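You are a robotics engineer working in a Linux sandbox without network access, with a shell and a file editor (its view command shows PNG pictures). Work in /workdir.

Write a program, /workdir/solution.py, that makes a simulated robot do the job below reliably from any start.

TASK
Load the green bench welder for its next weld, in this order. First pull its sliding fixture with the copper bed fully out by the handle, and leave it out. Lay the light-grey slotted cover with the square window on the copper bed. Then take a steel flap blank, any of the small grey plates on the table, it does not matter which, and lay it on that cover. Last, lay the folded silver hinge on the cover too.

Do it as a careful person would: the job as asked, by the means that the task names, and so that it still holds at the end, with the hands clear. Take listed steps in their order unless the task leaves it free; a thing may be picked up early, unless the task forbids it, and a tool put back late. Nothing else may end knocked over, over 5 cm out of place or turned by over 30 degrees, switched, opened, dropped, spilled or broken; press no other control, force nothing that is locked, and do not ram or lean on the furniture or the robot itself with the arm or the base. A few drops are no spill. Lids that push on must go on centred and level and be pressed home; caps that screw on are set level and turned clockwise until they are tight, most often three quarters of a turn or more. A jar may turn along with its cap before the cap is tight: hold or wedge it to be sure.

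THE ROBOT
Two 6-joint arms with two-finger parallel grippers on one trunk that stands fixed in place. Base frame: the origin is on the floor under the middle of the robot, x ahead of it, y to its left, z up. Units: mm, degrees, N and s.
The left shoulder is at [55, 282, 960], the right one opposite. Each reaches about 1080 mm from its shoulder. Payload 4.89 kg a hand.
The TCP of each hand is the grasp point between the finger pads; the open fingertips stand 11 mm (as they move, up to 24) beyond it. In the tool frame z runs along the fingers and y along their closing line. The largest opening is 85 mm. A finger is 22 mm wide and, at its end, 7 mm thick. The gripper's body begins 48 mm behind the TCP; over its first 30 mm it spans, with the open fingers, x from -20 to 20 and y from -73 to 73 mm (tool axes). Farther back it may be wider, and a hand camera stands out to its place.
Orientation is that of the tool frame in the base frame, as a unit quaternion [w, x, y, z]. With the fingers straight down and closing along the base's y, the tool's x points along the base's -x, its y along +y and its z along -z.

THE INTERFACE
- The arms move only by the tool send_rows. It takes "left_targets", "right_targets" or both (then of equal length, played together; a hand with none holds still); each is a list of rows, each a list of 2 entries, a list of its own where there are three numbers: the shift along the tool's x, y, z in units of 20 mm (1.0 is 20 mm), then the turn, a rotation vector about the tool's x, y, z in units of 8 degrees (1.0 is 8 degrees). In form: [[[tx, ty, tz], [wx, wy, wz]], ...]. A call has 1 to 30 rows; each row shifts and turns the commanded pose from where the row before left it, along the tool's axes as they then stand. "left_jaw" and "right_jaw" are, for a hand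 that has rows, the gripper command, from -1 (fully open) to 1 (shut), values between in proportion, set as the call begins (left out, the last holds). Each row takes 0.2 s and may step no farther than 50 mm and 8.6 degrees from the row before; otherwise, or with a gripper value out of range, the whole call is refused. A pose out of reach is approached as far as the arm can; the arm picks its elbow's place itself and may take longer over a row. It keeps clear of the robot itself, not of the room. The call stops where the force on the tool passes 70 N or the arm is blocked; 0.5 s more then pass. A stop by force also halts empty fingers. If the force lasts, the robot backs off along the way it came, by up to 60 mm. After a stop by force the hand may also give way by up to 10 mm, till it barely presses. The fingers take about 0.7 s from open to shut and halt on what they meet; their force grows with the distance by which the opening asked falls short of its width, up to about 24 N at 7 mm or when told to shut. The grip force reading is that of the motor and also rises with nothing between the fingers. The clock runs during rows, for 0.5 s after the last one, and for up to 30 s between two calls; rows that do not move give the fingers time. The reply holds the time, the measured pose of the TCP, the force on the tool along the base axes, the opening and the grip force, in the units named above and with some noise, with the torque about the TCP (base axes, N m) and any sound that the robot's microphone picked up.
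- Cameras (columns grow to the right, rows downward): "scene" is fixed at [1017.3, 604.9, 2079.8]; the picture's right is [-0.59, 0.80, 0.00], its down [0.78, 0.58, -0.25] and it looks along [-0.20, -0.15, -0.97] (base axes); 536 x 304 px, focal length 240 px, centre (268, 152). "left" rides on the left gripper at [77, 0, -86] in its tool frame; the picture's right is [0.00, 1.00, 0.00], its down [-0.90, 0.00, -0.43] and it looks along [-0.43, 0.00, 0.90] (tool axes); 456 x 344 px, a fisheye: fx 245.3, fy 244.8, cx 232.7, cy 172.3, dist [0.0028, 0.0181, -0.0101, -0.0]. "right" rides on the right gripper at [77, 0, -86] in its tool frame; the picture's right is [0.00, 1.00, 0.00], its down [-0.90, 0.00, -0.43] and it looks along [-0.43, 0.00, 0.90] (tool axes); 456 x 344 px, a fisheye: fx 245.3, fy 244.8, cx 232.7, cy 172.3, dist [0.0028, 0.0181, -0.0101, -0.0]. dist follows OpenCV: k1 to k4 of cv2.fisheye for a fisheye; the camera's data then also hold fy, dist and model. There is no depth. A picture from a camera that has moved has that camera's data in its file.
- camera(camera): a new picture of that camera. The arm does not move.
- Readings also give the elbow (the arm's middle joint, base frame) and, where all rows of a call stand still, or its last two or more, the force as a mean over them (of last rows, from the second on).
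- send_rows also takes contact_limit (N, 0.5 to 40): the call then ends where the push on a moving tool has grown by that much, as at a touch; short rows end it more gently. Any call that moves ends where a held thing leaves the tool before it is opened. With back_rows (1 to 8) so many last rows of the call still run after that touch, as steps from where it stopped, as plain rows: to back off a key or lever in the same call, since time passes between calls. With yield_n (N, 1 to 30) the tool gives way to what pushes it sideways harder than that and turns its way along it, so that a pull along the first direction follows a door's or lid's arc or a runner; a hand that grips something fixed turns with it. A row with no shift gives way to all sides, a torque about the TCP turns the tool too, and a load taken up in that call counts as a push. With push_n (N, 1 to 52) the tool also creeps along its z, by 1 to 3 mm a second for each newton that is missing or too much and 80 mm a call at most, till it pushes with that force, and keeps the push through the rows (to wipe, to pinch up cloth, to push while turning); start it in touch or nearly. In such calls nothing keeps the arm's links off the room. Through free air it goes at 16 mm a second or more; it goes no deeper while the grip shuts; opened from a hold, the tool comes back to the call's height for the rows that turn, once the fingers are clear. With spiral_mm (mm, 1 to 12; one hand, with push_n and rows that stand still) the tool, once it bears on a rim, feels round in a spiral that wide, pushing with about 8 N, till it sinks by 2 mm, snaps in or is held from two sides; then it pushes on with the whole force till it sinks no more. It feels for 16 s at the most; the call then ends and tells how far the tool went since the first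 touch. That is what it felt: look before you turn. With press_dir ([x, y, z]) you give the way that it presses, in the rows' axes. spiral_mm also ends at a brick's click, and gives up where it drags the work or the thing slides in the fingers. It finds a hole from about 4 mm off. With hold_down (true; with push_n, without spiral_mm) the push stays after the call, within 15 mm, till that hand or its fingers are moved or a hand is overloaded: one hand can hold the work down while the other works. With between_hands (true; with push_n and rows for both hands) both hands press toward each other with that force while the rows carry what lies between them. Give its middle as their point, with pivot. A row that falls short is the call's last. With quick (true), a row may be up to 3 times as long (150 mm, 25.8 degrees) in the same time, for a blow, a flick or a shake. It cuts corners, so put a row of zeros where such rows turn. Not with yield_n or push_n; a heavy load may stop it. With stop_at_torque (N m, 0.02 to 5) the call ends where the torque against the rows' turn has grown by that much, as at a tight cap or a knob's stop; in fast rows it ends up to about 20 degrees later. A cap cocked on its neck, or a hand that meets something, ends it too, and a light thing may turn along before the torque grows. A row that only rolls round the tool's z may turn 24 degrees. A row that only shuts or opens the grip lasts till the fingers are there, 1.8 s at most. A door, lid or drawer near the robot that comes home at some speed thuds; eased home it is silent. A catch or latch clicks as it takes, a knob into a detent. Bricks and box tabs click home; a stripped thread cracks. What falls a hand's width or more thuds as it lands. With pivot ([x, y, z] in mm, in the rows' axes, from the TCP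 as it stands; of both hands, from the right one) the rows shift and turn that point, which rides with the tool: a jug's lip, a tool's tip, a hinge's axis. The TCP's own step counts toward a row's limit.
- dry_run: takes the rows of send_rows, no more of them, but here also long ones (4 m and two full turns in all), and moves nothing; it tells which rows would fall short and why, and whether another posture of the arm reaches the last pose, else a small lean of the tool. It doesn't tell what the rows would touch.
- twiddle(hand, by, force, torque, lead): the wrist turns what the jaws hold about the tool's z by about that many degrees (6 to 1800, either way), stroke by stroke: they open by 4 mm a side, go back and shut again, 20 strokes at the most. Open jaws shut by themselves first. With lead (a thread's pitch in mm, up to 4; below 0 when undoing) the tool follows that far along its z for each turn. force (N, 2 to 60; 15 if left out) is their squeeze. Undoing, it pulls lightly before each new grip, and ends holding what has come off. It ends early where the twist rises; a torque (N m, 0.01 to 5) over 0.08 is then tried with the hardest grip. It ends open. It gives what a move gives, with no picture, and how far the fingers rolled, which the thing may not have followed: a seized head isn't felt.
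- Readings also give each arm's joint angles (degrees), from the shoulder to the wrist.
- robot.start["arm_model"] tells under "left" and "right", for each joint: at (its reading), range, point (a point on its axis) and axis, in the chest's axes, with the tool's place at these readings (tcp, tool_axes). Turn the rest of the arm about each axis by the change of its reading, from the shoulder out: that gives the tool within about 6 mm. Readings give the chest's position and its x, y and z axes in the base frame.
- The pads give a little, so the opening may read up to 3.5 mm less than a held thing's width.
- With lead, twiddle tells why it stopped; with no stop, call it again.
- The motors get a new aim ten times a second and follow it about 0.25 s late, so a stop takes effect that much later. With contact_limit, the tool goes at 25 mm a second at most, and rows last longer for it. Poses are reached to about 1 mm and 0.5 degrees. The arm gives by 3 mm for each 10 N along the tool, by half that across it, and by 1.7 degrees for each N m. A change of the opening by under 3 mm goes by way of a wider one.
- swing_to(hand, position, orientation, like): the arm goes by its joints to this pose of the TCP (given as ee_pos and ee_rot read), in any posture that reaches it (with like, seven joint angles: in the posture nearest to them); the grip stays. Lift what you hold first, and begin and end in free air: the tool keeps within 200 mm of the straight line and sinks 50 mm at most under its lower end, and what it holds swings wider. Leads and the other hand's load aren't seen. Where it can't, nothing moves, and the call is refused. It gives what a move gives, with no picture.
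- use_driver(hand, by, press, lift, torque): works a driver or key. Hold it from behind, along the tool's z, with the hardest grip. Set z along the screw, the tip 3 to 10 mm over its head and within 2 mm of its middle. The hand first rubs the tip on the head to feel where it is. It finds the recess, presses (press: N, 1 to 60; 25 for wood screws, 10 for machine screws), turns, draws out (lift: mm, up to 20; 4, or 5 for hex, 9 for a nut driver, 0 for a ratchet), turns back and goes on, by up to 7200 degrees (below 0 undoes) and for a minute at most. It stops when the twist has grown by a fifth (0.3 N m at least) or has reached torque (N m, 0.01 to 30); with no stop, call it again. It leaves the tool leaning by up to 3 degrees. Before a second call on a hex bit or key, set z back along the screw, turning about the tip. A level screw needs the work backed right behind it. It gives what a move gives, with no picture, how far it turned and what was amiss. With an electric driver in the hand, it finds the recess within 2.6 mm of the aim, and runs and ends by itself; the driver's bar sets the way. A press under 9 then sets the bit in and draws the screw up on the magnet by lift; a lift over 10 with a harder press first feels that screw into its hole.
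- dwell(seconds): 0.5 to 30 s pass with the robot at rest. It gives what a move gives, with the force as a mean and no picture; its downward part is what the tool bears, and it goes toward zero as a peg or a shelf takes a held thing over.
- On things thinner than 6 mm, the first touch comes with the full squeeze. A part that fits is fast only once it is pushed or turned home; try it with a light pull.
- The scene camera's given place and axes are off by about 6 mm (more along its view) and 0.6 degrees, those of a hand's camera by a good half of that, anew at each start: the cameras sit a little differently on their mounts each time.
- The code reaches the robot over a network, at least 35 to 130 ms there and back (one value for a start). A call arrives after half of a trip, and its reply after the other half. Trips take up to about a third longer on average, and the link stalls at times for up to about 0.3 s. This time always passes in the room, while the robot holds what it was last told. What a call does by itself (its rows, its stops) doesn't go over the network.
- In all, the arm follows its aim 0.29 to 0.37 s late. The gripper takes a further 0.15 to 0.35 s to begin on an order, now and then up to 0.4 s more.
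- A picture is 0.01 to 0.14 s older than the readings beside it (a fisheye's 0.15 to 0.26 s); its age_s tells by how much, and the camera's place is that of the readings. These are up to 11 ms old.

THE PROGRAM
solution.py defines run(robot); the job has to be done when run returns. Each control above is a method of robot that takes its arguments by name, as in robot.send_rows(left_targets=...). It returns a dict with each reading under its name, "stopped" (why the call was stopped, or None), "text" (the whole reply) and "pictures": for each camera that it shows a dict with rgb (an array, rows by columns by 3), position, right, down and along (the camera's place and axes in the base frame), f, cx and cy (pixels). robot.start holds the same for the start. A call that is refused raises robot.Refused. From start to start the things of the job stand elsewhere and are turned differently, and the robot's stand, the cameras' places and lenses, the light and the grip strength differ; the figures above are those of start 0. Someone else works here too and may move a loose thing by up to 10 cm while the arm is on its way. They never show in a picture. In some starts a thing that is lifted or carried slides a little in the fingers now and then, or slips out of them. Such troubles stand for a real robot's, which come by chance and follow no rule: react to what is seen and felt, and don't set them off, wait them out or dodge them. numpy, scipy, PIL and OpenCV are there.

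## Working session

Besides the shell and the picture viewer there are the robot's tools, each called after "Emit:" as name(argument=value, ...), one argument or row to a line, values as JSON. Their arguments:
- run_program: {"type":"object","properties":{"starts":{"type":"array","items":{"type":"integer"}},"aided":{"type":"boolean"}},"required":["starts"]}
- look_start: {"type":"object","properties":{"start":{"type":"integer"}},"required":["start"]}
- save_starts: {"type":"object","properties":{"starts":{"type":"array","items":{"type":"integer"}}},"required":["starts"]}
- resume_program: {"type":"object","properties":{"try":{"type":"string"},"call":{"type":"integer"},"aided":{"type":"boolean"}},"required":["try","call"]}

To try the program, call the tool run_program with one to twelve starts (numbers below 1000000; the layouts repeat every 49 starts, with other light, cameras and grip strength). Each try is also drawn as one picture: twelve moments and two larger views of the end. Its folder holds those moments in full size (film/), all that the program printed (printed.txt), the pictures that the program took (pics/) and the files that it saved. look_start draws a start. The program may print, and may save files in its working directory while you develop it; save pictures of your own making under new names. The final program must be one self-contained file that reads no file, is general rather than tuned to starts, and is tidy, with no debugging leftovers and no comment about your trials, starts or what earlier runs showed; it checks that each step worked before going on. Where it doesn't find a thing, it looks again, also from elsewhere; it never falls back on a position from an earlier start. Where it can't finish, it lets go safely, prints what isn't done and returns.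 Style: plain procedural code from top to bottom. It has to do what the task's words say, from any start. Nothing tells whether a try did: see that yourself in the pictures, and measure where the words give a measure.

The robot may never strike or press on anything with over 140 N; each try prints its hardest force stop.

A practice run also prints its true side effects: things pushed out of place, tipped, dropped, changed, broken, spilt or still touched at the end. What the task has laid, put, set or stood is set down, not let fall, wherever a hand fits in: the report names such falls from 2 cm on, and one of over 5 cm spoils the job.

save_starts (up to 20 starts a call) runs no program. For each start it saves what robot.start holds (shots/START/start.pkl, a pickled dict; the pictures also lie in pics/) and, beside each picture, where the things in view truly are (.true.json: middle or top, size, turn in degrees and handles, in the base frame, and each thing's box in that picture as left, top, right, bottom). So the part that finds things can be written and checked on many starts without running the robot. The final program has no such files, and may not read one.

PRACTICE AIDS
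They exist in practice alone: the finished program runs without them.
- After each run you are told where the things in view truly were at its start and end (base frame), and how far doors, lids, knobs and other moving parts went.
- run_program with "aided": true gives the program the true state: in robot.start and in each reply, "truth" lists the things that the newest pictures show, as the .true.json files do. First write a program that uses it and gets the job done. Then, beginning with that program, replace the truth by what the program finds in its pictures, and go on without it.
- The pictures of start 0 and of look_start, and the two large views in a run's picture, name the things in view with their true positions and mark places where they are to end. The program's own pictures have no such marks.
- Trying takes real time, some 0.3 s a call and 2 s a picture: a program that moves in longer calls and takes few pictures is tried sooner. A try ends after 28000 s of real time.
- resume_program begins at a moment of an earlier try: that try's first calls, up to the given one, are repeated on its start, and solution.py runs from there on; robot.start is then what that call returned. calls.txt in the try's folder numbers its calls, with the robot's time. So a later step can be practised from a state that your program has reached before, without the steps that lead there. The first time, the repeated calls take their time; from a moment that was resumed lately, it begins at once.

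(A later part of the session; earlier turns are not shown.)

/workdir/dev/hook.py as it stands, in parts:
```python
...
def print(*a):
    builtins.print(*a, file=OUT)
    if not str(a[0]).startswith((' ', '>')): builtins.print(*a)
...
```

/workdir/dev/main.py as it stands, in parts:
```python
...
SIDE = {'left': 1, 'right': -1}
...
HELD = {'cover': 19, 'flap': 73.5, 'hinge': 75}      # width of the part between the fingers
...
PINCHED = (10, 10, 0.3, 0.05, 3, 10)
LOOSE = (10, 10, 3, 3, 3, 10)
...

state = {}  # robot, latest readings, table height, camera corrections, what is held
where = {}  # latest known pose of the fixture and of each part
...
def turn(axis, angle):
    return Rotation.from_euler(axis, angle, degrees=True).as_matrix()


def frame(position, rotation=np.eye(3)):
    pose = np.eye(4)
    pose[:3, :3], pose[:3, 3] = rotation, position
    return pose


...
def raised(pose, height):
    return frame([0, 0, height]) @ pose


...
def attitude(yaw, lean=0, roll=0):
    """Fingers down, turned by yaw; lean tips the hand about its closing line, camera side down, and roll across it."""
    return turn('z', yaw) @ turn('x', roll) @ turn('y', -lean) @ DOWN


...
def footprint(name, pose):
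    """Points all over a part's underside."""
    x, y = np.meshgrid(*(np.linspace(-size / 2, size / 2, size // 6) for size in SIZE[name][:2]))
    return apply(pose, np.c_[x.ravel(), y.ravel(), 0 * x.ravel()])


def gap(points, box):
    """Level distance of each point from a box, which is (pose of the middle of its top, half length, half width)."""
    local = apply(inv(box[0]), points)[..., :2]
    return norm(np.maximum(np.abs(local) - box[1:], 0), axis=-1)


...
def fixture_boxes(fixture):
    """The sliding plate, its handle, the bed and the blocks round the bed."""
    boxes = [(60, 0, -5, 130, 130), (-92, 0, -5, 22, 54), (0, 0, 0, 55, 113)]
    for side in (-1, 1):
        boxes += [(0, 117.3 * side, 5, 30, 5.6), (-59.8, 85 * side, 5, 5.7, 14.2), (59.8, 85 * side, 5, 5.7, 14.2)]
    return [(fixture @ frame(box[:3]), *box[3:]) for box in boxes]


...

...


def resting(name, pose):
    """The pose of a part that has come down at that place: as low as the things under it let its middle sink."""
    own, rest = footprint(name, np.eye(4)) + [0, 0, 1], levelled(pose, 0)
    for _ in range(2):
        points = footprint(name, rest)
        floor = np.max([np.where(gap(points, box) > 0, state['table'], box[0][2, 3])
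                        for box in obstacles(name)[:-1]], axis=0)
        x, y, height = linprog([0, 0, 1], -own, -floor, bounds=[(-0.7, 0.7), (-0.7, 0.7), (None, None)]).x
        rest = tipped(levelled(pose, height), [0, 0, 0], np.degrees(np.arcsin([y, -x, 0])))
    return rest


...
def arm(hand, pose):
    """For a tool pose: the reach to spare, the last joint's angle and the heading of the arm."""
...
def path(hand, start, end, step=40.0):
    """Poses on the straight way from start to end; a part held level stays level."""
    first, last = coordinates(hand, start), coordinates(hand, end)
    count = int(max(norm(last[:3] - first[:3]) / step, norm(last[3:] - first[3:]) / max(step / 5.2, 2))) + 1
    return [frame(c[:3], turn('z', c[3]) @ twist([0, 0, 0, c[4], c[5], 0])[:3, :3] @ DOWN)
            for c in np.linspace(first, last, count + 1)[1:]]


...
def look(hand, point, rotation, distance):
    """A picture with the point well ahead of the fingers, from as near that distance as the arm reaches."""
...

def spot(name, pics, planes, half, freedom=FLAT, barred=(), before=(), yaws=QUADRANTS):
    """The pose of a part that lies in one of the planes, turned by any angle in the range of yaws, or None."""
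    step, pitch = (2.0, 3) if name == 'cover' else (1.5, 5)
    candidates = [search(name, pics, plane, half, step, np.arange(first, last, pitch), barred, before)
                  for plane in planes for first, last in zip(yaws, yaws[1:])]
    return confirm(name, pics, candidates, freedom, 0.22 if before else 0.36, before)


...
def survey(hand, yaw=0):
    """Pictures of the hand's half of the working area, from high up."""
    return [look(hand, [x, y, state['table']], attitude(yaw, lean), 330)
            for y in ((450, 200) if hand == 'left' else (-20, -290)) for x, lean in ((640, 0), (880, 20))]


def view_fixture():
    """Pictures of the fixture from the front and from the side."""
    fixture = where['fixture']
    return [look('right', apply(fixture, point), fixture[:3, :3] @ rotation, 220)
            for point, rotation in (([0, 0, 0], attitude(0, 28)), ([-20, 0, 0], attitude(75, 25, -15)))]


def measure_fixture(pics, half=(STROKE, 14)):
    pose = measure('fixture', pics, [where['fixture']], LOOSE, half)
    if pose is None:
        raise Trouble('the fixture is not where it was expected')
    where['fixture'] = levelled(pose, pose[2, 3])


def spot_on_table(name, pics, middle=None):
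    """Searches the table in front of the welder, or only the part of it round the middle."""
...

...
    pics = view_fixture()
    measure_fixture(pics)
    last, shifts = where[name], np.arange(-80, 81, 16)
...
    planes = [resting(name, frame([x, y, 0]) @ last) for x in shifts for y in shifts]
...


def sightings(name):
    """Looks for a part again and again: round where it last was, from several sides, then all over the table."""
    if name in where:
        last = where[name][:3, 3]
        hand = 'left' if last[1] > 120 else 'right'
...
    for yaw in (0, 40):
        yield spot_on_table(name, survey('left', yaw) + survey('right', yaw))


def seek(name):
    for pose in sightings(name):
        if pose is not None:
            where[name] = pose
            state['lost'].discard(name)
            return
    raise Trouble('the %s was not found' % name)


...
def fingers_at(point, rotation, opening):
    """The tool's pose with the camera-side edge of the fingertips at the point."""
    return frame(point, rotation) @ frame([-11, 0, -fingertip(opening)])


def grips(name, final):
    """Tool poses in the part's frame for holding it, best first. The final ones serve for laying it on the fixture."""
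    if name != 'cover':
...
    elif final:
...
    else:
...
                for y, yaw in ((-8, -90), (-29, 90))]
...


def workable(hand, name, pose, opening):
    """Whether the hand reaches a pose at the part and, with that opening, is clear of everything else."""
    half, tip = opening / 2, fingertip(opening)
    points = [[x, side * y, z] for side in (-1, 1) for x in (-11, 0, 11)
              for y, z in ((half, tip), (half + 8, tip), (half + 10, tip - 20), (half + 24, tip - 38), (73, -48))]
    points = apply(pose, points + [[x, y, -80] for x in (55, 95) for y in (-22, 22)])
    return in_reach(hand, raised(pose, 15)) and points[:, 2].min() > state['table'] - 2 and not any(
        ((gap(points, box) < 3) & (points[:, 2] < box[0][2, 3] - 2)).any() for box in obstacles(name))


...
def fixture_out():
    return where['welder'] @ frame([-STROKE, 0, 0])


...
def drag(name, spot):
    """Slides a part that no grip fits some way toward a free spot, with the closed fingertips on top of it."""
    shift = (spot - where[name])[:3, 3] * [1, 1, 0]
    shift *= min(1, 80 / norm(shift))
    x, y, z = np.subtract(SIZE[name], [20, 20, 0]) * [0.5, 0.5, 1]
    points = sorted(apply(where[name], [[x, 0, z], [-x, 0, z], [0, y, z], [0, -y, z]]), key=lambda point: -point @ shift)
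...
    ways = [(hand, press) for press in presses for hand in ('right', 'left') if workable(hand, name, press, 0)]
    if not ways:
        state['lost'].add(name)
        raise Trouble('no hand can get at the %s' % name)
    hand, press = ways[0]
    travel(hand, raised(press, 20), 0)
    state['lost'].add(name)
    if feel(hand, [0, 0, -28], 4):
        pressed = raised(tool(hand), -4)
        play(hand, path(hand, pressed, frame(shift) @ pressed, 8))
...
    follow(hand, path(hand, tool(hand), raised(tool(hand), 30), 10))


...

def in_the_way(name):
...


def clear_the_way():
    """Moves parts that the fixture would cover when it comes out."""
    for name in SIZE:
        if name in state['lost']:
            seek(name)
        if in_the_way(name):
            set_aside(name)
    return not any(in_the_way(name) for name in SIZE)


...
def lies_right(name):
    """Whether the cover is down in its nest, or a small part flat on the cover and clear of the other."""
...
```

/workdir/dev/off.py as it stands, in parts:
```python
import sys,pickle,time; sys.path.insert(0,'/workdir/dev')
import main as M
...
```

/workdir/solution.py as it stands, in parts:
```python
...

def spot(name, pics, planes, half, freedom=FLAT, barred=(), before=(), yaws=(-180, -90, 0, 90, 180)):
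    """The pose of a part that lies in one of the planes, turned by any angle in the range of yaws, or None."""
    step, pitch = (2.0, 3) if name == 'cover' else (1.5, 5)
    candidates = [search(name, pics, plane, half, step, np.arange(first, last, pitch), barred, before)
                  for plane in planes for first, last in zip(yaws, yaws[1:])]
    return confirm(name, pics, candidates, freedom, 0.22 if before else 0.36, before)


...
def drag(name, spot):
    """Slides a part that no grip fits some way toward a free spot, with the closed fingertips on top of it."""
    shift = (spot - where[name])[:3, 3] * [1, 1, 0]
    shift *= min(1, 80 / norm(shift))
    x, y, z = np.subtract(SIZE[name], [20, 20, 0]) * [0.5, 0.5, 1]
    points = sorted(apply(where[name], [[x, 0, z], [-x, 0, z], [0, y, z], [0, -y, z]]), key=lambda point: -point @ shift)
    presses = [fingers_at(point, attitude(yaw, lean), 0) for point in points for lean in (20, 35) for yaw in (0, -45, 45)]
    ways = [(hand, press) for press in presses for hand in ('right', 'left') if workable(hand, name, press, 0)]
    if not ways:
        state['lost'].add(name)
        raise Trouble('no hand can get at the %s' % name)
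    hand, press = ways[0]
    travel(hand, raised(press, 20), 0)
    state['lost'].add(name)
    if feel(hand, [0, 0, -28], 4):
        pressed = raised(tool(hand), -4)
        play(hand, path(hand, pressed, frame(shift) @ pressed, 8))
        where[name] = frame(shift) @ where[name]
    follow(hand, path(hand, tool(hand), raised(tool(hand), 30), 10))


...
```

```bash
cd /workdir && python3 - <<'EOF'
s=open('/workdir/dev/main.py').read()
def rep(a,b,n=1):
    global s
    assert s.count(a)==n,(a,s.count(a))
    s=s.replace(a,b)
def cut(a,b,new):
    global s
    i=s.index(a); j=s.index(b,i) if b else len(s)
    s=s[:i]+new+s[j:]
cut("    if name != 'cover':\n        ways = [(0, 0, yaw, lean)","def workable(",'''    if name != 'cover':
        ways = [(0, 0, yaw, lean, 0) for lean in (25, 30, 35, 40, 12) for yaw in (0, 180)]
    elif final:
        ways = [(43, -10, -90, lean, roll) for roll in (0, ROLLSIGN * 12) for lean in (30, 35)]
    else:
        ways = [(x, y, yaw, lean, roll) for roll in (0, -16, 16) for lean in (0, 25) for x in (43, -43)
                for y, yaw in ((-8, -90), (-29, 90))]
    return [fingers_at([x, y, 0], attitude(*angles), HELD[name]) for x, y, *angles in ways]


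''')
rep("""    presses = [fingers_at(point, attitude(yaw, lean), 0) for point in points for lean in (20, 35) for yaw in (0, -45, 45)]
""","""    presses = [fingers_at(point, attitude(*angles), 0) for point in points
               for angles in ((0, 20), (0, 35), (90, 0, -20), (90, 0, -35))]
""")
rep("""        where[name] = frame(shift) @ where[name]
    follow""","""        where[name] = frame(shift / 2) @ where[name]
    follow""")
cut("def spot_at_fixture(","def seek(",'''def spot_at_fixture(name, yaw):
    """Searches what has changed at the fixture for the part, which may lie flat or lean on something."""
    pics = view_fixture()
    measure_fixture(pics)
    last, shifts = where[name], np.arange(-80, 81, 16)
    pics += [look('right', [*last[:2, 3], state['table']], attitude(yaw + side, 25), 230) for side in (0, 60)]
    planes = [resting(name, frame([x, y, 0]) @ last) for x in shifts for y in shifts]
    yaws = (-30, 31) if name == 'cover' else QUADRANTS
    return spot(name, pics, planes, (9, 9), LOOSE, before=state['in order'], yaws=yaws)


def sightings(name):
    """Looks for a part again and again: round where it last was, from several sides, then all over the table."""
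    if name in where:
        last = where[name][:3, 3]
        hand = 'left' if last[1] > 120 else 'right'
        for yaw in (0, -45):
            if state['in order'] and near_fixture(name, where['fixture'], 70):
                yield spot_at_fixture(name, yaw)
            pic = look(hand, [*last[:2], state['table']], attitude(yaw * SIDE[hand], 15), 320)
            yield spot_on_table(name, [pic], last)
    for yaw in (0, 40):
        yield spot_on_table(name, survey('left', yaw) + survey('right', yaw))


''')
rep("yaws=(-180, -90, 0, 90, 180)):","yaws=QUADRANTS):")
rep("LOOSE = (10, 10, 3, 3, 3, 10)\n","LOOSE = (10, 10, 3, 3, 3, 10)\nQUADRANTS = (-180, -90, 0, 90, 180)\n")
rep("""def resting(name, pose):""",'''def near_fixture(name, fixture, distance):
    return any(gap(footprint(name, where[name]), box).min() < distance for box in fixture_boxes(fixture))


def resting(name, pose):''')
cut("def in_the_way(","def clear_the_way(",'''def in_the_way(name):
    return near_fixture(name, fixture_out(), 22) and not lies_right(name)


''')
open('/workdir/dev/main.py','w').write(s)
import sys; sys.path.insert(0,'/workdir/dev')
import main as M, numpy as np
M.state.update(table=750.,chest=np.array([0,0,960.]))
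M.where['welder']=M.frame([1110,-40,786]); M.where['fixture']=M.fixture_out(); c=M.where['fixture']@M.frame([0,0,0],M.turn('z',180))
for sg in (1,-1):
    M.ROLLSIGN=sg; print(sg,[(round(M.arm('right',M.raised(c@g,15))[0]),M.workable('right','cover',c@g,36)) for g in M.grips('cover',True)])
EOF
```

```text
1 [(-17, np.False_), (-11, np.False_), (-66, np.False_), (-58, np.False_)]
-1 [(-17, np.False_), (-11, np.False_), (28, True), (32, True)]
```

```bash
cd /workdir && wc -l dev/main.py && cat dev/main.py
```

```text
1019 dev/main.py
"""Load the bench welder: pull its fixture out, lay the cover on the copper bed, then a flap blank and the hinge on the cover.

Lengths are in mm and angles in degrees. A pose is a 4 x 4 matrix in the base frame. A part's origin is the middle of its
underside; the fixture's origin is the middle of the copper bed, with x pointing into the welder.
"""
import cv2
import numpy as np
from numpy.linalg import inv, norm
from scipy.optimize import least_squares, linprog
from scipy.spatial.transform import Rotation

DOWN = np.diag([-1.0, 1.0, -1.0])
STILL = [[0, 0, 0], [0, 0, 0]]
SIDE = {'left': 1, 'right': -1}
SIZE = {'cover': (105, 220, 8), 'flap': (66, 74, 1), 'hinge': (22, 75, 5)}
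OPENING = {'cover': 36, 'flap': 80, 'hinge': 83}     # fingers round the part
HELD = {'cover': 19, 'flap': 73.5, 'hinge': 75}      # width of the part between the fingers
SQUEEZE = {'cover': 0, 'flap': 70.5, 'hinge': 71.5}  # opening asked for; a hard squeeze rides over the thin parts
BEARING = {'cover': -2, 'flap': 4, 'hinge': 0}       # how far the hand goes on down once the fingertips touch
CLEARANCE = {'cover': 12, 'flap': 6, 'hinge': 6}     # under a carried part
ENTRY = {'cover': (-190, 0), 'flap': (-130, -110), 'hinge': (-105, -115)}  # from where it is carried onto the fixture
TCP_TO_CAMERA = (0, -32.5, -110.8)                  # in the camera's axes, as built
BED_HEIGHT = 36
HANDLE = (-110, 0, -9)
STROKE = 105
FLAT = (10, 10, 0.001, 0.001, 0.001, 10)  # how free a fit leaves a pose's three shifts and three turns
PINCHED = (10, 10, 0.3, 0.05, 3, 10)
LOOSE = (10, 10, 3, 3, 3, 10)
QUADRANTS = (-180, -90, 0, 90, 180)

state = {}  # robot, latest readings, table height, camera corrections, what is held
where = {}  # latest known pose of the fixture and of each part


class Trouble(Exception):
    """A step did not work out."""


# ---------------------------------------------------------------- geometry

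def turn(axis, angle):
    return Rotation.from_euler(axis, angle, degrees=True).as_matrix()


def frame(position, rotation=np.eye(3)):
    pose = np.eye(4)
    pose[:3, :3], pose[:3, 3] = rotation, position
    return pose


def twist(values):
    return frame(values[:3], Rotation.from_rotvec(values[3:6], degrees=True).as_matrix())


def apply(pose, points):
    return np.asarray(points, float) @ pose[:3, :3].T + pose[:3, 3]


def raised(pose, height):
    return frame([0, 0, height]) @ pose


def tipped(pose, point, turns):
    """The pose turned by a rotation vector, in its own axes, about one of its points."""
    return pose @ frame(point) @ twist([0, 0, 0, *turns]) @ inv(frame(point))


def rotvec(pose):
    return Rotation.from_matrix(pose[:3, :3]).as_rotvec(degrees=True)


def yaw_of(pose):
    return np.degrees(np.arctan2(-pose[0, 1], pose[1, 1]))


def levelled(pose, height):
    return frame([*pose[:2, 3], height], turn('z', yaw_of(pose)))


def wrap(angle):
    return (angle + 180) % 360 - 180


def attitude(yaw, lean=0, roll=0):
    """Fingers down, turned by yaw; lean tips the hand about its closing line, camera side down, and roll across it."""
    return turn('z', yaw) @ turn('x', roll) @ turn('y', -lean) @ DOWN


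def fingertip(opening):
    """How far the fingertips stand beyond the TCP."""
    return np.sqrt(57 ** 2 - (opening / 2 - 6) ** 2) - 32.8


def footprint(name, pose):
    """Points all over a part's underside."""
    x, y = np.meshgrid(*(np.linspace(-size / 2, size / 2, size // 6) for size in SIZE[name][:2]))
    return apply(pose, np.c_[x.ravel(), y.ravel(), 0 * x.ravel()])


def gap(points, box):
    """Level distance of each point from a box, which is (pose of the middle of its top, half length, half width)."""
    local = apply(inv(box[0]), points)[..., :2]
    return norm(np.maximum(np.abs(local) - box[1:], 0), axis=-1)


def part_boxes(but=None):
    return [(where[name] @ frame([0, 0, z]), x / 2, y / 2) for name, (x, y, z) in SIZE.items()
            if name != but and name in where]


def fixture_boxes(fixture):
    """The sliding plate, its handle, the bed and the blocks round the bed."""
    boxes = [(60, 0, -5, 130, 130), (-92, 0, -5, 22, 54), (0, 0, 0, 55, 113)]
    for side in (-1, 1):
        boxes += [(0, 117.3 * side, 5, 30, 5.6), (-59.8, 85 * side, 5, 5.7, 14.2), (59.8, 85 * side, 5, 5.7, 14.2)]
    return [(fixture @ frame(box[:3]), *box[3:]) for box in boxes]


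def welder_boxes():
    return [(where['welder'] @ frame([120, 0, -5]), 200, 150), (where['welder'] @ frame([150, 0, 400]), 195, 330)]


def obstacles(but):
    """Boxes round everything on the table but one part."""
    return part_boxes(but) + fixture_boxes(where['fixture']) + welder_boxes()


def near_fixture(name, fixture, distance):
    return any(gap(footprint(name, where[name]), box).min() < distance for box in fixture_boxes(fixture))


def resting(name, pose):
    """The pose of a part that has come down at that place: as low as the things under it let its middle sink."""
    own, rest = footprint(name, np.eye(4)) + [0, 0, 1], levelled(pose, 0)
    for _ in range(2):
        points = footprint(name, rest)
        floor = np.max([np.where(gap(points, box) > 0, state['table'], box[0][2, 3])
                        for box in obstacles(name)[:-1]], axis=0)
        x, y, height = linprog([0, 0, 1], -own, -floor, bounds=[(-0.7, 0.7), (-0.7, 0.7), (None, None)]).x
        rest = tipped(levelled(pose, height), [0, 0, 0], np.degrees(np.arcsin([y, -x, 0])))
    return rest


# ---------------------------------------------------------------- edge models

def edge(start, end, z, sign=0, spacing=3.0):
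    """Points (x, y, z, normal x, normal y, sign) along an edge; sign 1 means brighter on the normal's side, 0 unknown."""
    start, end = np.array(start, float), np.array(end, float)
    count = max(1, round(norm(end - start) / spacing))
    along = (end - start) / norm(end - start)
    return [[*(start + (end - start) * (i + 0.5) / count), z, along[1], -along[0], sign] for i in range(count)]


def rectangle(x0, x1, y0, y1, z, sign=0, corner=0, spacing=3.0):
    """The four edges, normals outward, without the corners."""
    return (edge((x0 + corner, y0), (x1 - corner, y0), z, sign, spacing)
            + edge((x1, y0 + corner), (x1, y1 - corner), z, sign, spacing)
            + edge((x1 - corner, y1), (x0 + corner, y1), z, sign, spacing)
            + edge((x0, y1 - corner), (x0, y0 + corner), z, sign, spacing))


def hole(x, y, z, radius):
    angles = np.radians(np.arange(0, 360, 45))
    return [[x + radius * np.cos(a), y + radius * np.sin(a), z, np.cos(a), np.sin(a), 1] for a in angles]


def edge_models():
    cover = rectangle(-51.8, 51.8, -109.5, 109.5, 7, 0, 12, 4) + rectangle(-33.7, 33.7, -78.3, -1.3, 8, 1, 4)
    cover += hole(-26, -93.5, 8, 3.7)
    for x in (np.arange(10) - 4.5) * 7.62:
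        for y in (25, 53, 81):
            cover += rectangle(x - 1.1, x + 1.1, y - 9.8, y + 9.8, 8, 1, spacing=7)
    flap = rectangle(-33, 33, -37, 37, 1, 0, 2, 2)
    hinge = rectangle(-11, 7, -37.5, 37.5, 5, 0, 1, 2.5) + edge((11, -37), (11, 37), 3, 0, 5)
    for y in (-26, 0, 26):
        hinge += hole(-3.3, y, 5, 2)
    fixture = edge((-70, -128), (-70, 128), -5) + edge((-55.5, -66), (-55.5, 66), -4)
    fixture += edge((-113.7, -38), (-113.7, 38), -9, 0, 2) + edge((-105.3, -38), (-105.3, 38), -9, 0, 2)
    for side in (-1, 1):
        fixture += edge((-98, 45.5 * side), (-74, 45.5 * side), -9) + edge((-98, 54.3 * side), (-74, 54.3 * side), -9)
        fixture += edge((-66, 130 * side), (60, 130 * side), -5) + edge((-28, 122.9 * side), (28, 122.9 * side), 4)
        fixture += rectangle(-65.5, -54.1, 85 * side - 14.2, 85 * side + 14.2, 4, 0, 2, 2)
        fixture += edge((65.5, 73 * side), (65.5, 97 * side), 4, 0, 2)
    return {'cover': np.array(cover), 'flap': np.array(flap), 'hinge': np.array(hinge), 'fixture': np.array(fixture)}


EDGES = edge_models()
PLAIN = {'cover': np.array([[x, y] for x in (-45, -41, 41, 45) for y in range(-95, 96, 5)]),  # points with no edge
         'flap': np.array([[x, y] for x in range(-30, 31, 2) for y in range(-34, 35, 2)]),
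         'hinge': np.array([[x, y] for x in range(-7, 4, 2) for y in (-33, -20, -16, -12, -8, 8, 12, 16, 20, 33)]),
         'fixture': np.zeros((0, 2))}


# ---------------------------------------------------------------- arm motion

def reading(hand, name):
    return state['reply'][hand + '_' + name]


def tool(hand):
    w, x, y, z = reading(hand, 'ee_rot')
    return frame(reading(hand, 'ee_pos'), Rotation.from_quat([x, y, z, w]).as_matrix())


def arm(hand, pose):
    """For a tool pose: the reach to spare, the last joint's angle and the heading of the arm."""
    wrist = apply(pose, [0, 0, -242]) - state['chest'] - [60, 420 * SIDE[hand], 0]
    heading = np.arctan2(wrist[1], wrist[0]) + np.arcsin(134 * SIDE[hand] / max(norm(wrist[:2]), 134))
    across = np.array([-np.sin(heading), np.cos(heading), 0])
    link = np.cross(pose[:3, 2], across)
    forearm_end = wrist - 100 * link / norm(link)
    spare = 817 - norm(forearm_end - across * (forearm_end @ across))
    return spare, np.degrees(np.arctan2(across @ pose[:3, 0], across @ pose[:3, 1])), np.degrees(heading)


def in_reach(hand, pose, margin=8):
    spare, roll, _ = arm(hand, pose)
    return spare > margin and abs(roll) < 160


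def coordinates(hand, pose):
    """Position, yaw and lean of a tool pose, with the yaw counted the way the wrist has to turn."""
    _, roll, heading = arm(hand, pose)
    upright = pose[:3, :3] @ DOWN
    _, _, z, w = Rotation.from_matrix(upright).as_quat()
    yaw = heading - roll + wrap(np.degrees(2 * np.arctan2(z, w)) - heading + roll)
    return np.r_[pose[:3, 3], yaw, rotvec(turn('z', -yaw) @ upright)[:2]]


def path(hand, start, end, step=40.0):
    """Poses on the straight way from start to end; a part held level stays level."""
    first, last = coordinates(hand, start), coordinates(hand, end)
    count = int(max(norm(last[:3] - first[:3]) / step, norm(last[3:] - first[3:]) / max(step / 5.2, 2))) + 1
    return [frame(c[:3], turn('z', c[3]) @ twist([0, 0, 0, c[4], c[5], 0])[:3, :3] @ DOWN)
            for c in np.linspace(first, last, count + 1)[1:]]


def send(hand, rows, opening=None, **limits):
    """Plays the rows; returns why they stopped short, or None."""
    if opening is not None:
        limits[hand + '_jaw'] = 1 - 2 * opening / 85
    for first in range(0, len(rows), 30):
        state['reply'] = state['robot'].send_rows(**{hand + '_targets': rows[first:first + 30]}, **limits)
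        if state['reply']['stopped']:
            return state['reply']['stopped']
    return None


def play(hand, poses, opening=None, **limits):
    steps = [inv(a) @ b for a, b in zip([tool(hand)] + poses, poses)]
    return send(hand, [[(s[:3, 3] / 20).tolist(), (rotvec(s) / 8).tolist()] for s in steps] + [STILL], opening, **limits)


def follow(hand, poses, opening=None):
    """Moves through free air, where any stop is a trouble."""
    stopped = play(hand, poses, opening)
    if stopped:
        raise Trouble(stopped)


def settle(hand, target, within=0.8):
    """Brings the tool exactly to a pose nearby."""
    for _ in range(3):
        follow(hand, path(hand, tool(hand), target, 15))
        error = inv(tool(hand)) @ target
        if norm(error[:3, 3]) < within and norm(rotvec(error)) < within / 2:
            break


def feel(hand, shift, force):
    """Moves slowly until the tool touches something; returns whether it did."""
    start = tool(hand)
    stopped = play(hand, path(hand, start, frame(shift) @ start, 2), contact_limit=force)
    return stopped is not None


def travel(hand, target, opening=85):
    """Takes the empty hand to a pose over everything on the table, with the other hand out of its way."""
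    other = 'left' if hand == 'right' else 'right'
    if tool(other)[1, 3] * SIDE[other] < 480:
        park(other)
    start, poses = tool(hand), []
    stops = [start, target]
    if norm(target[:2, 3] - start[:2, 3]) > 15 or norm(rotvec(inv(start) @ target)) > 10:
        stops[1:1] = [raised(pose, max(0, state['table'] + 105 - pose[2, 3])) for pose in stops]
    for first, last in zip(stops, stops[1:]):
        poses += path(hand, first, last)
    follow(hand, poses, opening)


def park(hand):
    start = tool(hand)
    above = raised(start, max(0, state['table'] + 105 - start[2, 3]))
    aside = frame([540, 520 * SIDE[hand], state['table'] + 230], attitude(0))
    follow(hand, path(hand, start, above) + path(hand, above, aside))


# ---------------------------------------------------------------- pictures

def camera_pose(pic):
    return pic['given'] @ state['correction'][pic['hand']]


def project(pic, points):
    """Pixels of base-frame points in a fisheye picture."""
    x, y, z = np.moveaxis(apply(inv(camera_pose(pic)), points), -1, 0)
    radius = np.hypot(x, y) + 1e-9
    angle = np.arctan2(radius, z)
    scale = angle * np.polyval([*pic['dist'][::-1], 1], angle ** 2) / radius
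    return np.stack([x * scale, y * scale], -1) * pic['focal'] + pic['centre']


def rays(pic, pixels):
    """Directions, in the camera's axes, in which the pixels look."""
    plane = (pixels - pic['centre']) / pic['focal']
    radius = norm(plane, axis=-1, keepdims=True) + 1e-9
    angle = radius
    for _ in range(8):
        angle = radius / np.polyval([*pic['dist'][::-1], 1], angle ** 2)
    return np.concatenate([plane / radius * np.sin(angle), np.cos(angle)], -1)


def sample(pic, points):
    """The picture's values at a grid of base-frame points, and which of them are in plain view."""
    pixels = project(pic, points).astype(np.float32)
    return (cv2.remap(pic['image'], pixels, None, cv2.INTER_CUBIC, borderMode=cv2.BORDER_REPLICATE),
            cv2.remap(pic['clear'], pixels, None, cv2.INTER_NEAREST) > 0)


def picture(hand):
    """A hand camera's picture as log brightness and two colour differences, with the gripper masked out."""
    shot = state['robot'].camera(camera=hand)['pictures'][hand]
    axes = Rotation.from_matrix(np.array([shot['right'], shot['down'], shot['along']]).T).as_matrix()
    opponent = np.array([[1 / 3, 1 / 3, 1 / 3], [1, 0, -1], [-0.5, 1, -0.5]], np.float32)
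    pic = {'hand': hand, 'given': frame(tool(hand)[:3, 3], axes) @ frame(TCP_TO_CAMERA), 'dist': list(shot['dist']),
           'focal': np.array([shot['f'], shot['fy']]), 'centre': np.array([shot['cx'], shot['cy']]),
           'image': np.log(shot['rgb'].astype(np.float32) + 20) @ opponent.T}
    clear = np.zeros(shot['rgb'].shape[:2], np.uint8)
    clear[2:-20, 4:-4] = 1
    half = reading(hand, 'grip_width') / 2
    tip = fingertip(2 * half)
    for side in (-1, 1):
        pad = [[x, side * y, z] for x in (-12, 12) for y in (half - 0.5, half + 9) for z in (tip + 0.5, tip - 38)]
        links = [[x, side * y, z] for x in (-20, 20)
                 for y, z in ((half + 2, tip - 44), (half + 20, tip - 40), (75, -55), (75, -80), (10, -80))]
        for solid in (pad, links):
< truncated lines 349-679 >
...er the hand reaches a pose at the part and, with that opening, is clear of everything else."""
    half, tip = opening / 2, fingertip(opening)
    points = [[x, side * y, z] for side in (-1, 1) for x in (-11, 0, 11)
              for y, z in ((half, tip), (half + 8, tip), (half + 10, tip - 20), (half + 24, tip - 38), (73, -48))]
    points = apply(pose, points + [[x, y, -80] for x in (55, 95) for y in (-22, 22)])
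    return in_reach(hand, raised(pose, 15)) and points[:, 2].min() > state['table'] - 2 and not any(
        ((gap(points, box) < 3) & (points[:, 2] < box[0][2, 3] - 2)).any() for box in obstacles(name))


def plan(name, hands, goals, final):
    """The first hand, grip and goal with which the part can be both taken and laid down, or None."""
    for grip in grips(name, final):
        able = [hand for hand in hands if workable(hand, name, where[name] @ grip, OPENING[name])]
        for goal in goals:
            for hand in able:
                if workable(hand, name, goal @ grip, OPENING[name]):
                    return hand, grip, goal
    return None


def fixture_out():
    return where['welder'] @ frame([-STROKE, 0, 0])


def free_spots(name):
    """Places on the table, nearest first, clear of the fixture's way, where the right hand can take the part for good."""
    boxes = part_boxes(but=name) + fixture_boxes(fixture_out())[:2]
    height = state['table'] - where['welder'][2, 3]
    spots = [where['welder'] @ frame([x, y, height], turn('z', yaw)) for x in range(-395, -239, 22)
             for y in range(-300, 421, 30) for yaw in ([180] if name == 'cover' else [0, 180])]
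    spots.sort(key=lambda pose: norm(pose[:2, 3] - where[name][:2, 3]))
    final = grips(name, True)[:2]
    return [pose for pose in spots if all(gap(footprint(name, pose), box).min() > 30 for box in boxes)
            and any(in_reach('right', pose @ grip, 40) for grip in final)]


def goals_on_fixture(name):
    """Where a part is to be laid, best first. The cover comes in with its far edge up, which also saves reach."""
    if name == 'cover':
        seated = where['fixture'] @ frame([0, 0, 0], turn('z', 180))
        return [tipped(seated, [SIZE[name][0] / 2, 0, 0], [0, tilt, 0]) for tilt in (4, 5.5, 7, 8.5, 10, 13)]
    top = where['cover'] @ frame([0, 0, SIZE['cover'][2]])
    if name == 'flap':
        return [top @ frame([-13, y, 0], turn('z', yaw)) for y in (16, 30, 44, 56, 66) for yaw in (0, 180)]
    spots = [(x, y, 0) for x in (35, 40, -35, -40) for y in (16, 38, 60)] + [(41, -40, 0), (0, -94, 90), (0, 94, 90)]
    goals = [top @ frame([x, y, 0], turn('z', yaw + flip)) for x, y, yaw in spots for flip in (0, 180)]
    return [goal for goal in goals if gap(footprint(name, goal), part_boxes()[1]).min() > 3]


# ---------------------------------------------------------------- handling parts

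def holding(hand, name):
    return abs(reading(hand, 'grip_width') - HELD[name]) < 3.5 and reading(hand, 'grasp_force') > 1.2


def see_in_hand(hand, name, grip):
    """The grip as it really is: the part may have shifted between the fingers, or sagged about their closing line."""
    pinch = apply(grip, [0, 0, fingertip(HELD[name])]) * [1, 1, 0]
    sags = [tipped(tool(hand) @ inv(grip), pinch, angle * grip[:3, 1]) for angle in range(-16, 17, 4)]
    pose = None
    if holding(hand, name):
        pose = measure(name, [picture(hand)], sags, LOOSE if name == 'cover' else PINCHED)
    if pose is None:
        raise Trouble('the %s is not in the fingers as it should be' % name)
    grip = inv(pose) @ tool(hand)
    state['held'] = hand, name, grip
    return grip


def take(hand, name, grip):
    """Grips the part and lifts it a little. Returns the true grip, or None if the part lies elsewhere than planned."""
    planned = where[name]
    for height, opening in ((70, 85), (20, OPENING[name])):
        travel(hand, where[name] @ raised(grip, height), opening)
        pose = measure(name, [picture(hand)], [where[name]])
        if pose is None:
            state['lost'].add(name)
            raise Trouble('the %s is not where it was' % name)
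        where[name] = pose
        if norm(pose[:3, 3] - planned[:3, 3]) > 8:
            return None
    settle(hand, pose @ raised(grip, 10))
    state['held'] = hand, name, grip
    if not feel(hand, -18 * pose[:3, 2], 4):
        settle(hand, pose @ raised(grip, -1 - BEARING[name] / 2))
    elif (inv(pose) @ tool(hand))[2, 3] > grip[2, 3] + 2.5:
        raise Trouble('the fingers did not get down beside the %s' % name)
    else:
        follow(hand, [raised(tool(hand), -BEARING[name])] * 2)
    send(hand, [STILL] * 4, SQUEEZE[name])
    if not holding(hand, name):
        raise Trouble('the fingers missed the %s' % name)
    grip = inv(pose) @ tool(hand)
    follow(hand, path(hand, tool(hand), raised(tool(hand), 16 + BEARING[name]), 4))
    return see_in_hand(hand, name, grip)


def overhung(name, pose):
    """Whether the part is over or under something that stands higher than its lowest point."""
    underside = footprint(name, pose)
    return any(gap(underside, box).min() < 8 and box[0][2, 3] > underside[:, 2].min() for box in obstacles(name)[:-1])


def carry(hand, name, grip, goal):
    """Carries the part to above its goal, only as high as it has to go, and onto the fixture from the front."""
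    stops = [tool(hand)]
    while overhung(name, stops[-1] @ inv(grip)):
        stops.append(frame(-15 * where['fixture'][:3, 0]) @ stops[-1])
    drawn_out, route = stops[1:], stops[-1:]
    if goal[2, 3] > state['table'] + 20 > (route[0] @ inv(grip))[2, 3] - 20:
        entry = frame(apply(where['fixture'], [*ENTRY[name], 0]), turn('z', yaw_of(goal)))
        route += path(hand, route[0], entry @ grip, 25)
    route += path(hand, route[-1], goal @ grip, 20)
    for index, pose in enumerate(route):
        underside = footprint(name, pose @ inv(grip))
        tops = [box[0][2, 3] - max(0, gap(underside, box).min() - 20) for box in obstacles(name)[:-1]]
        route[index] = raised(pose, max(state['table'] + 10, *tops) + CLEARANCE[name] - underside[:, 2].min())
    follow(hand, drawn_out + path(hand, stops[-1], route[0], 10) + route[1:])


def line_up(hand, name, grip, goal):
    """Brings the part to just over its goal, by sight; returns the grip as last seen."""
    for _ in range(4):
        grip = see_in_hand(hand, name, grip)
        error = inv(raised(goal, CLEARANCE[name])) @ tool(hand) @ inv(grip)
        if norm(error[:3, 3]) < 1.5 and abs(yaw_of(error)) < (0.5 if name == 'cover' else 2):
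            break
        settle(hand, raised(goal @ grip, CLEARANCE[name]))
    return grip


def lower(hand, name):
    if not feel(hand, [0, 0, -18], 3):
        raise Trouble('the %s did not come to rest' % name)


def draw_against_blocks(hand, direction):
    """Draws the cover from beside its place until it touches the blocks; with no touch, it goes back to its place."""
    if not feel(hand, 7 * direction, 4):
        follow(hand, [frame(-4.5 * direction) @ tool(hand)])


def seat_cover(hand, grip, goal):
    """Sets one near corner of the cover down inside the nest, and finds the end block and the near blocks by touch."""
    inward, leftward = where['fixture'][:3, 0], where['fixture'][:3, 1]
    corner = [SIZE['cover'][0] / 2, SIZE['cover'][1] / 2, 0]
    grip = line_up(hand, 'cover', grip, frame(2.5 * (inward + leftward)) @ tipped(goal, corner, [-2, 0, 0]))
    lower(hand, 'cover')
    draw_against_blocks(hand, -leftward)
    follow(hand, path(hand, tool(hand), raised(tipped(tool(hand) @ inv(grip), corner, [2, 0, 0]) @ grip, 1.5), 2))
    lower(hand, 'cover')
    draw_against_blocks(hand, -inward)


def let_go():
    hand, name, grip = state['held']
    where[name] = tool(hand) @ inv(grip)
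    send(hand, [STILL] * 3, OPENING[name] + 2)
    state['held'] = None
    follow(hand, path(hand, tool(hand), raised(tool(hand), 30), 10))


def put_down():
    """After a trouble: sets down whatever is still held, right where the hand is, and counts that part as lost."""
    if state['held']:
        hand, name, _ = state['held']
        state['lost'].add(name)
        if holding(hand, name):
            feel(hand, [0, 0, state['table'] - tool(hand)[2, 3]], 4)
        else:
            play(hand, path(hand, tool(hand), raised(tool(hand), 10), 5))
        let_go()


def move_part(name, hand, grip, goal):
    """Takes the part to the goal; returns False if the move has to be planned anew."""
    grip = take(hand, name, grip)
    if grip is None:
        return False
    carry(hand, name, grip, goal)
    if name == 'cover' and goal[2, 3] > state['table'] + 20:
        seat_cover(hand, grip, goal)
    else:
        line_up(hand, name, grip, goal)
        lower(hand, name)
    let_go()
    return True


def drag(name, spot):
    """Slides a part that no grip fits some way toward a free spot, with the closed fingertips on top of it."""
    shift = (spot - where[name])[:3, 3] * [1, 1, 0]
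    shift *= min(1, 80 / norm(shift))
    x, y, z = np.subtract(SIZE[name], [20, 20, 0]) * [0.5, 0.5, 1]
    points = sorted(apply(where[name], [[x, 0, z], [-x, 0, z], [0, y, z], [0, -y, z]]), key=lambda point: -point @ shift)
    presses = [fingers_at(point, attitude(*angles), 0) for point in points
               for angles in ((0, 20), (0, 35), (90, 0, -20), (90, 0, -35))]
    ways = [(hand, press) for press in presses for hand in ('right', 'left') if workable(hand, name, press, 0)]
    if not ways:
        state['lost'].add(name)
        raise Trouble('no hand can get at the %s' % name)
    hand, press = ways[0]
    travel(hand, raised(press, 20), 0)
    state['lost'].add(name)
    if feel(hand, [0, 0, -28], 4):
        pressed = raised(tool(hand), -4)
        play(hand, path(hand, pressed, frame(shift) @ pressed, 8))
        where[name] = frame(shift / 2) @ where[name]
    follow(hand, path(hand, tool(hand), raised(tool(hand), 30), 10))


def set_aside(name):
    """Moves the part to a free spot on the table."""
    spots = free_spots(name)
    way = plan(name, ['right', 'left'], spots, False)
    if way is None:
        drag(name, spots[0])
    elif move_part(name, *way):
        where[name] = levelled(where[name], state['table'])


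# ---------------------------------------------------------------- the steps of the job

def in_the_way(name):
    return near_fixture(name, fixture_out(), 22) and not lies_right(name)


def clear_the_way():
    """Moves parts that the fixture would cover when it comes out."""
    for name in SIZE:
        if name in state['lost']:
            seek(name)
        if in_the_way(name):
            set_aside(name)
    return not any(in_the_way(name) for name in SIZE)


def pull_fixture():
    """Pulls the fixture out by its handle until it stops; returns whether it is seen to be out."""
    start, riding = where['fixture'], [name for name in SIZE if lies_right(name)]
    grasp = start @ frame(HANDLE, attitude(90, 0, -35)) @ frame([0, 0, -13])
    travel('right', grasp @ frame([0, 0, -45]), 28)
    settle('right', grasp @ frame([0, 0, -30]))
    at_stop = False
    if not play('right', path('right', tool('right'), grasp, 4), contact_limit=10):
        send('right', [STILL] * 3, 0)
        if 5 < reading('right', 'grip_width') < 14:
            at_stop = feel('right', -(STROKE + 15) * start[:3, 0], 12)
            where['fixture'] = start @ frame([-norm(tool('right')[:2, 3] - grasp[:2, 3]), 0, 0])
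    send('right', [STILL] * 3, 28)
    follow('right', path('right', tool('right'), tool('right') @ frame([0, 0, -45]), 15))
    state['in order'] = view_fixture()
    measure_fixture(state['in order'])
    for name in riding:
        where[name] = where['fixture'] @ inv(start) @ where[name]
    return at_stop and fixture_is_out()


def fixture_is_out():
    return apply(inv(where['welder']), where['fixture'][:3, 3])[0] < 2 - STROKE


def lies_right(name):
    """Whether the cover is down in its nest, or a small part flat on the cover and clear of the other."""
    points = footprint(name, where[name])
    if name == 'cover':
        return (np.abs(apply(inv(where['fixture']), points)).max(0) < [56, 114, 2.5]).all()
    if name == 'hinge' and gap(points, part_boxes()[1]).min() == 0:
        return False
    top = where['cover'] @ frame([0, 0, SIZE['cover'][2]])
    return lies_right('cover') and (np.abs(apply(inv(top), points)).max(0) < [55, 112, 3]).all()


def check(name, pics):
    """Measures a part where it was laid; returns whether it lies right."""
    if name == 'cover':
        pose = measure(name, pics, [levelled(where[name], where['fixture'][2, 3])], LOOSE)
    else:
        pose = measure(name, pics, [levelled(where[name], where['cover'][2, 3] + SIZE['cover'][2])])
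    if pose is None:
        state['lost'].add(name)
        return False
    where[name] = pose
    if not lies_right(name):
        return False
    where[name] = levelled(pose, pose[2, 3])
    return True


def load(name):
    """One go at laying the part on the fixture; returns whether it is seen to lie there, with the fixture still out."""
    if name in state['lost']:
        seek(name)
    if not lies_right(name):
        if not (fixture_is_out() or (clear_the_way() and pull_fixture())):
            return False
        way = plan(name, ['right'], goals_on_fixture(name), True)
        if way is None:
            set_aside(name)
        if way is None or not move_part(name, *way):
            return False
    pics = view_fixture()
    measure_fixture(pics)
    if not check(name, pics):
        return False
    state['in order'] = pics
    return fixture_is_out() or pull_fixture()


def clear_hands():
    for hand in SIDE:
        park(hand)
    return True


def persist(step, *arguments):
    """Repeats a step until it reports success; returns whether it did."""
    for _ in range(8):
        try:
            put_down()
            if step(*arguments):
                return True
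        except (Trouble, state['robot'].Refused) as trouble:
            print('Trying again:', trouble)
    return False


def run(robot):
    state.update({'robot': robot, 'reply': robot.start, 'chest': np.array(robot.start['chest position']),
                  'table': 750.0, 'correction': {hand: np.eye(4) for hand in SIDE},
                  'held': None, 'lost': set(), 'in order': []})
    where.clear()
    steps = [('find the welder', find_everything),
             ('clear the way of the fixture', clear_the_way),
             ('pull the fixture out', pull_fixture),
             ('lay the cover on the copper bed', load, 'cover'),
             ('lay a flap blank on the cover', load, 'flap'),
             ('lay the hinge on the cover', load, 'hinge'),
             ('confirm that the flap blank still lies on the cover', load, 'flap')]
    while steps and persist(*steps[0][1:]):
        steps.pop(0)
    persist(clear_hands)
    print('Not done: ' + '; '.join(step[0] for step in steps) if steps else 'The welder is loaded.')
```

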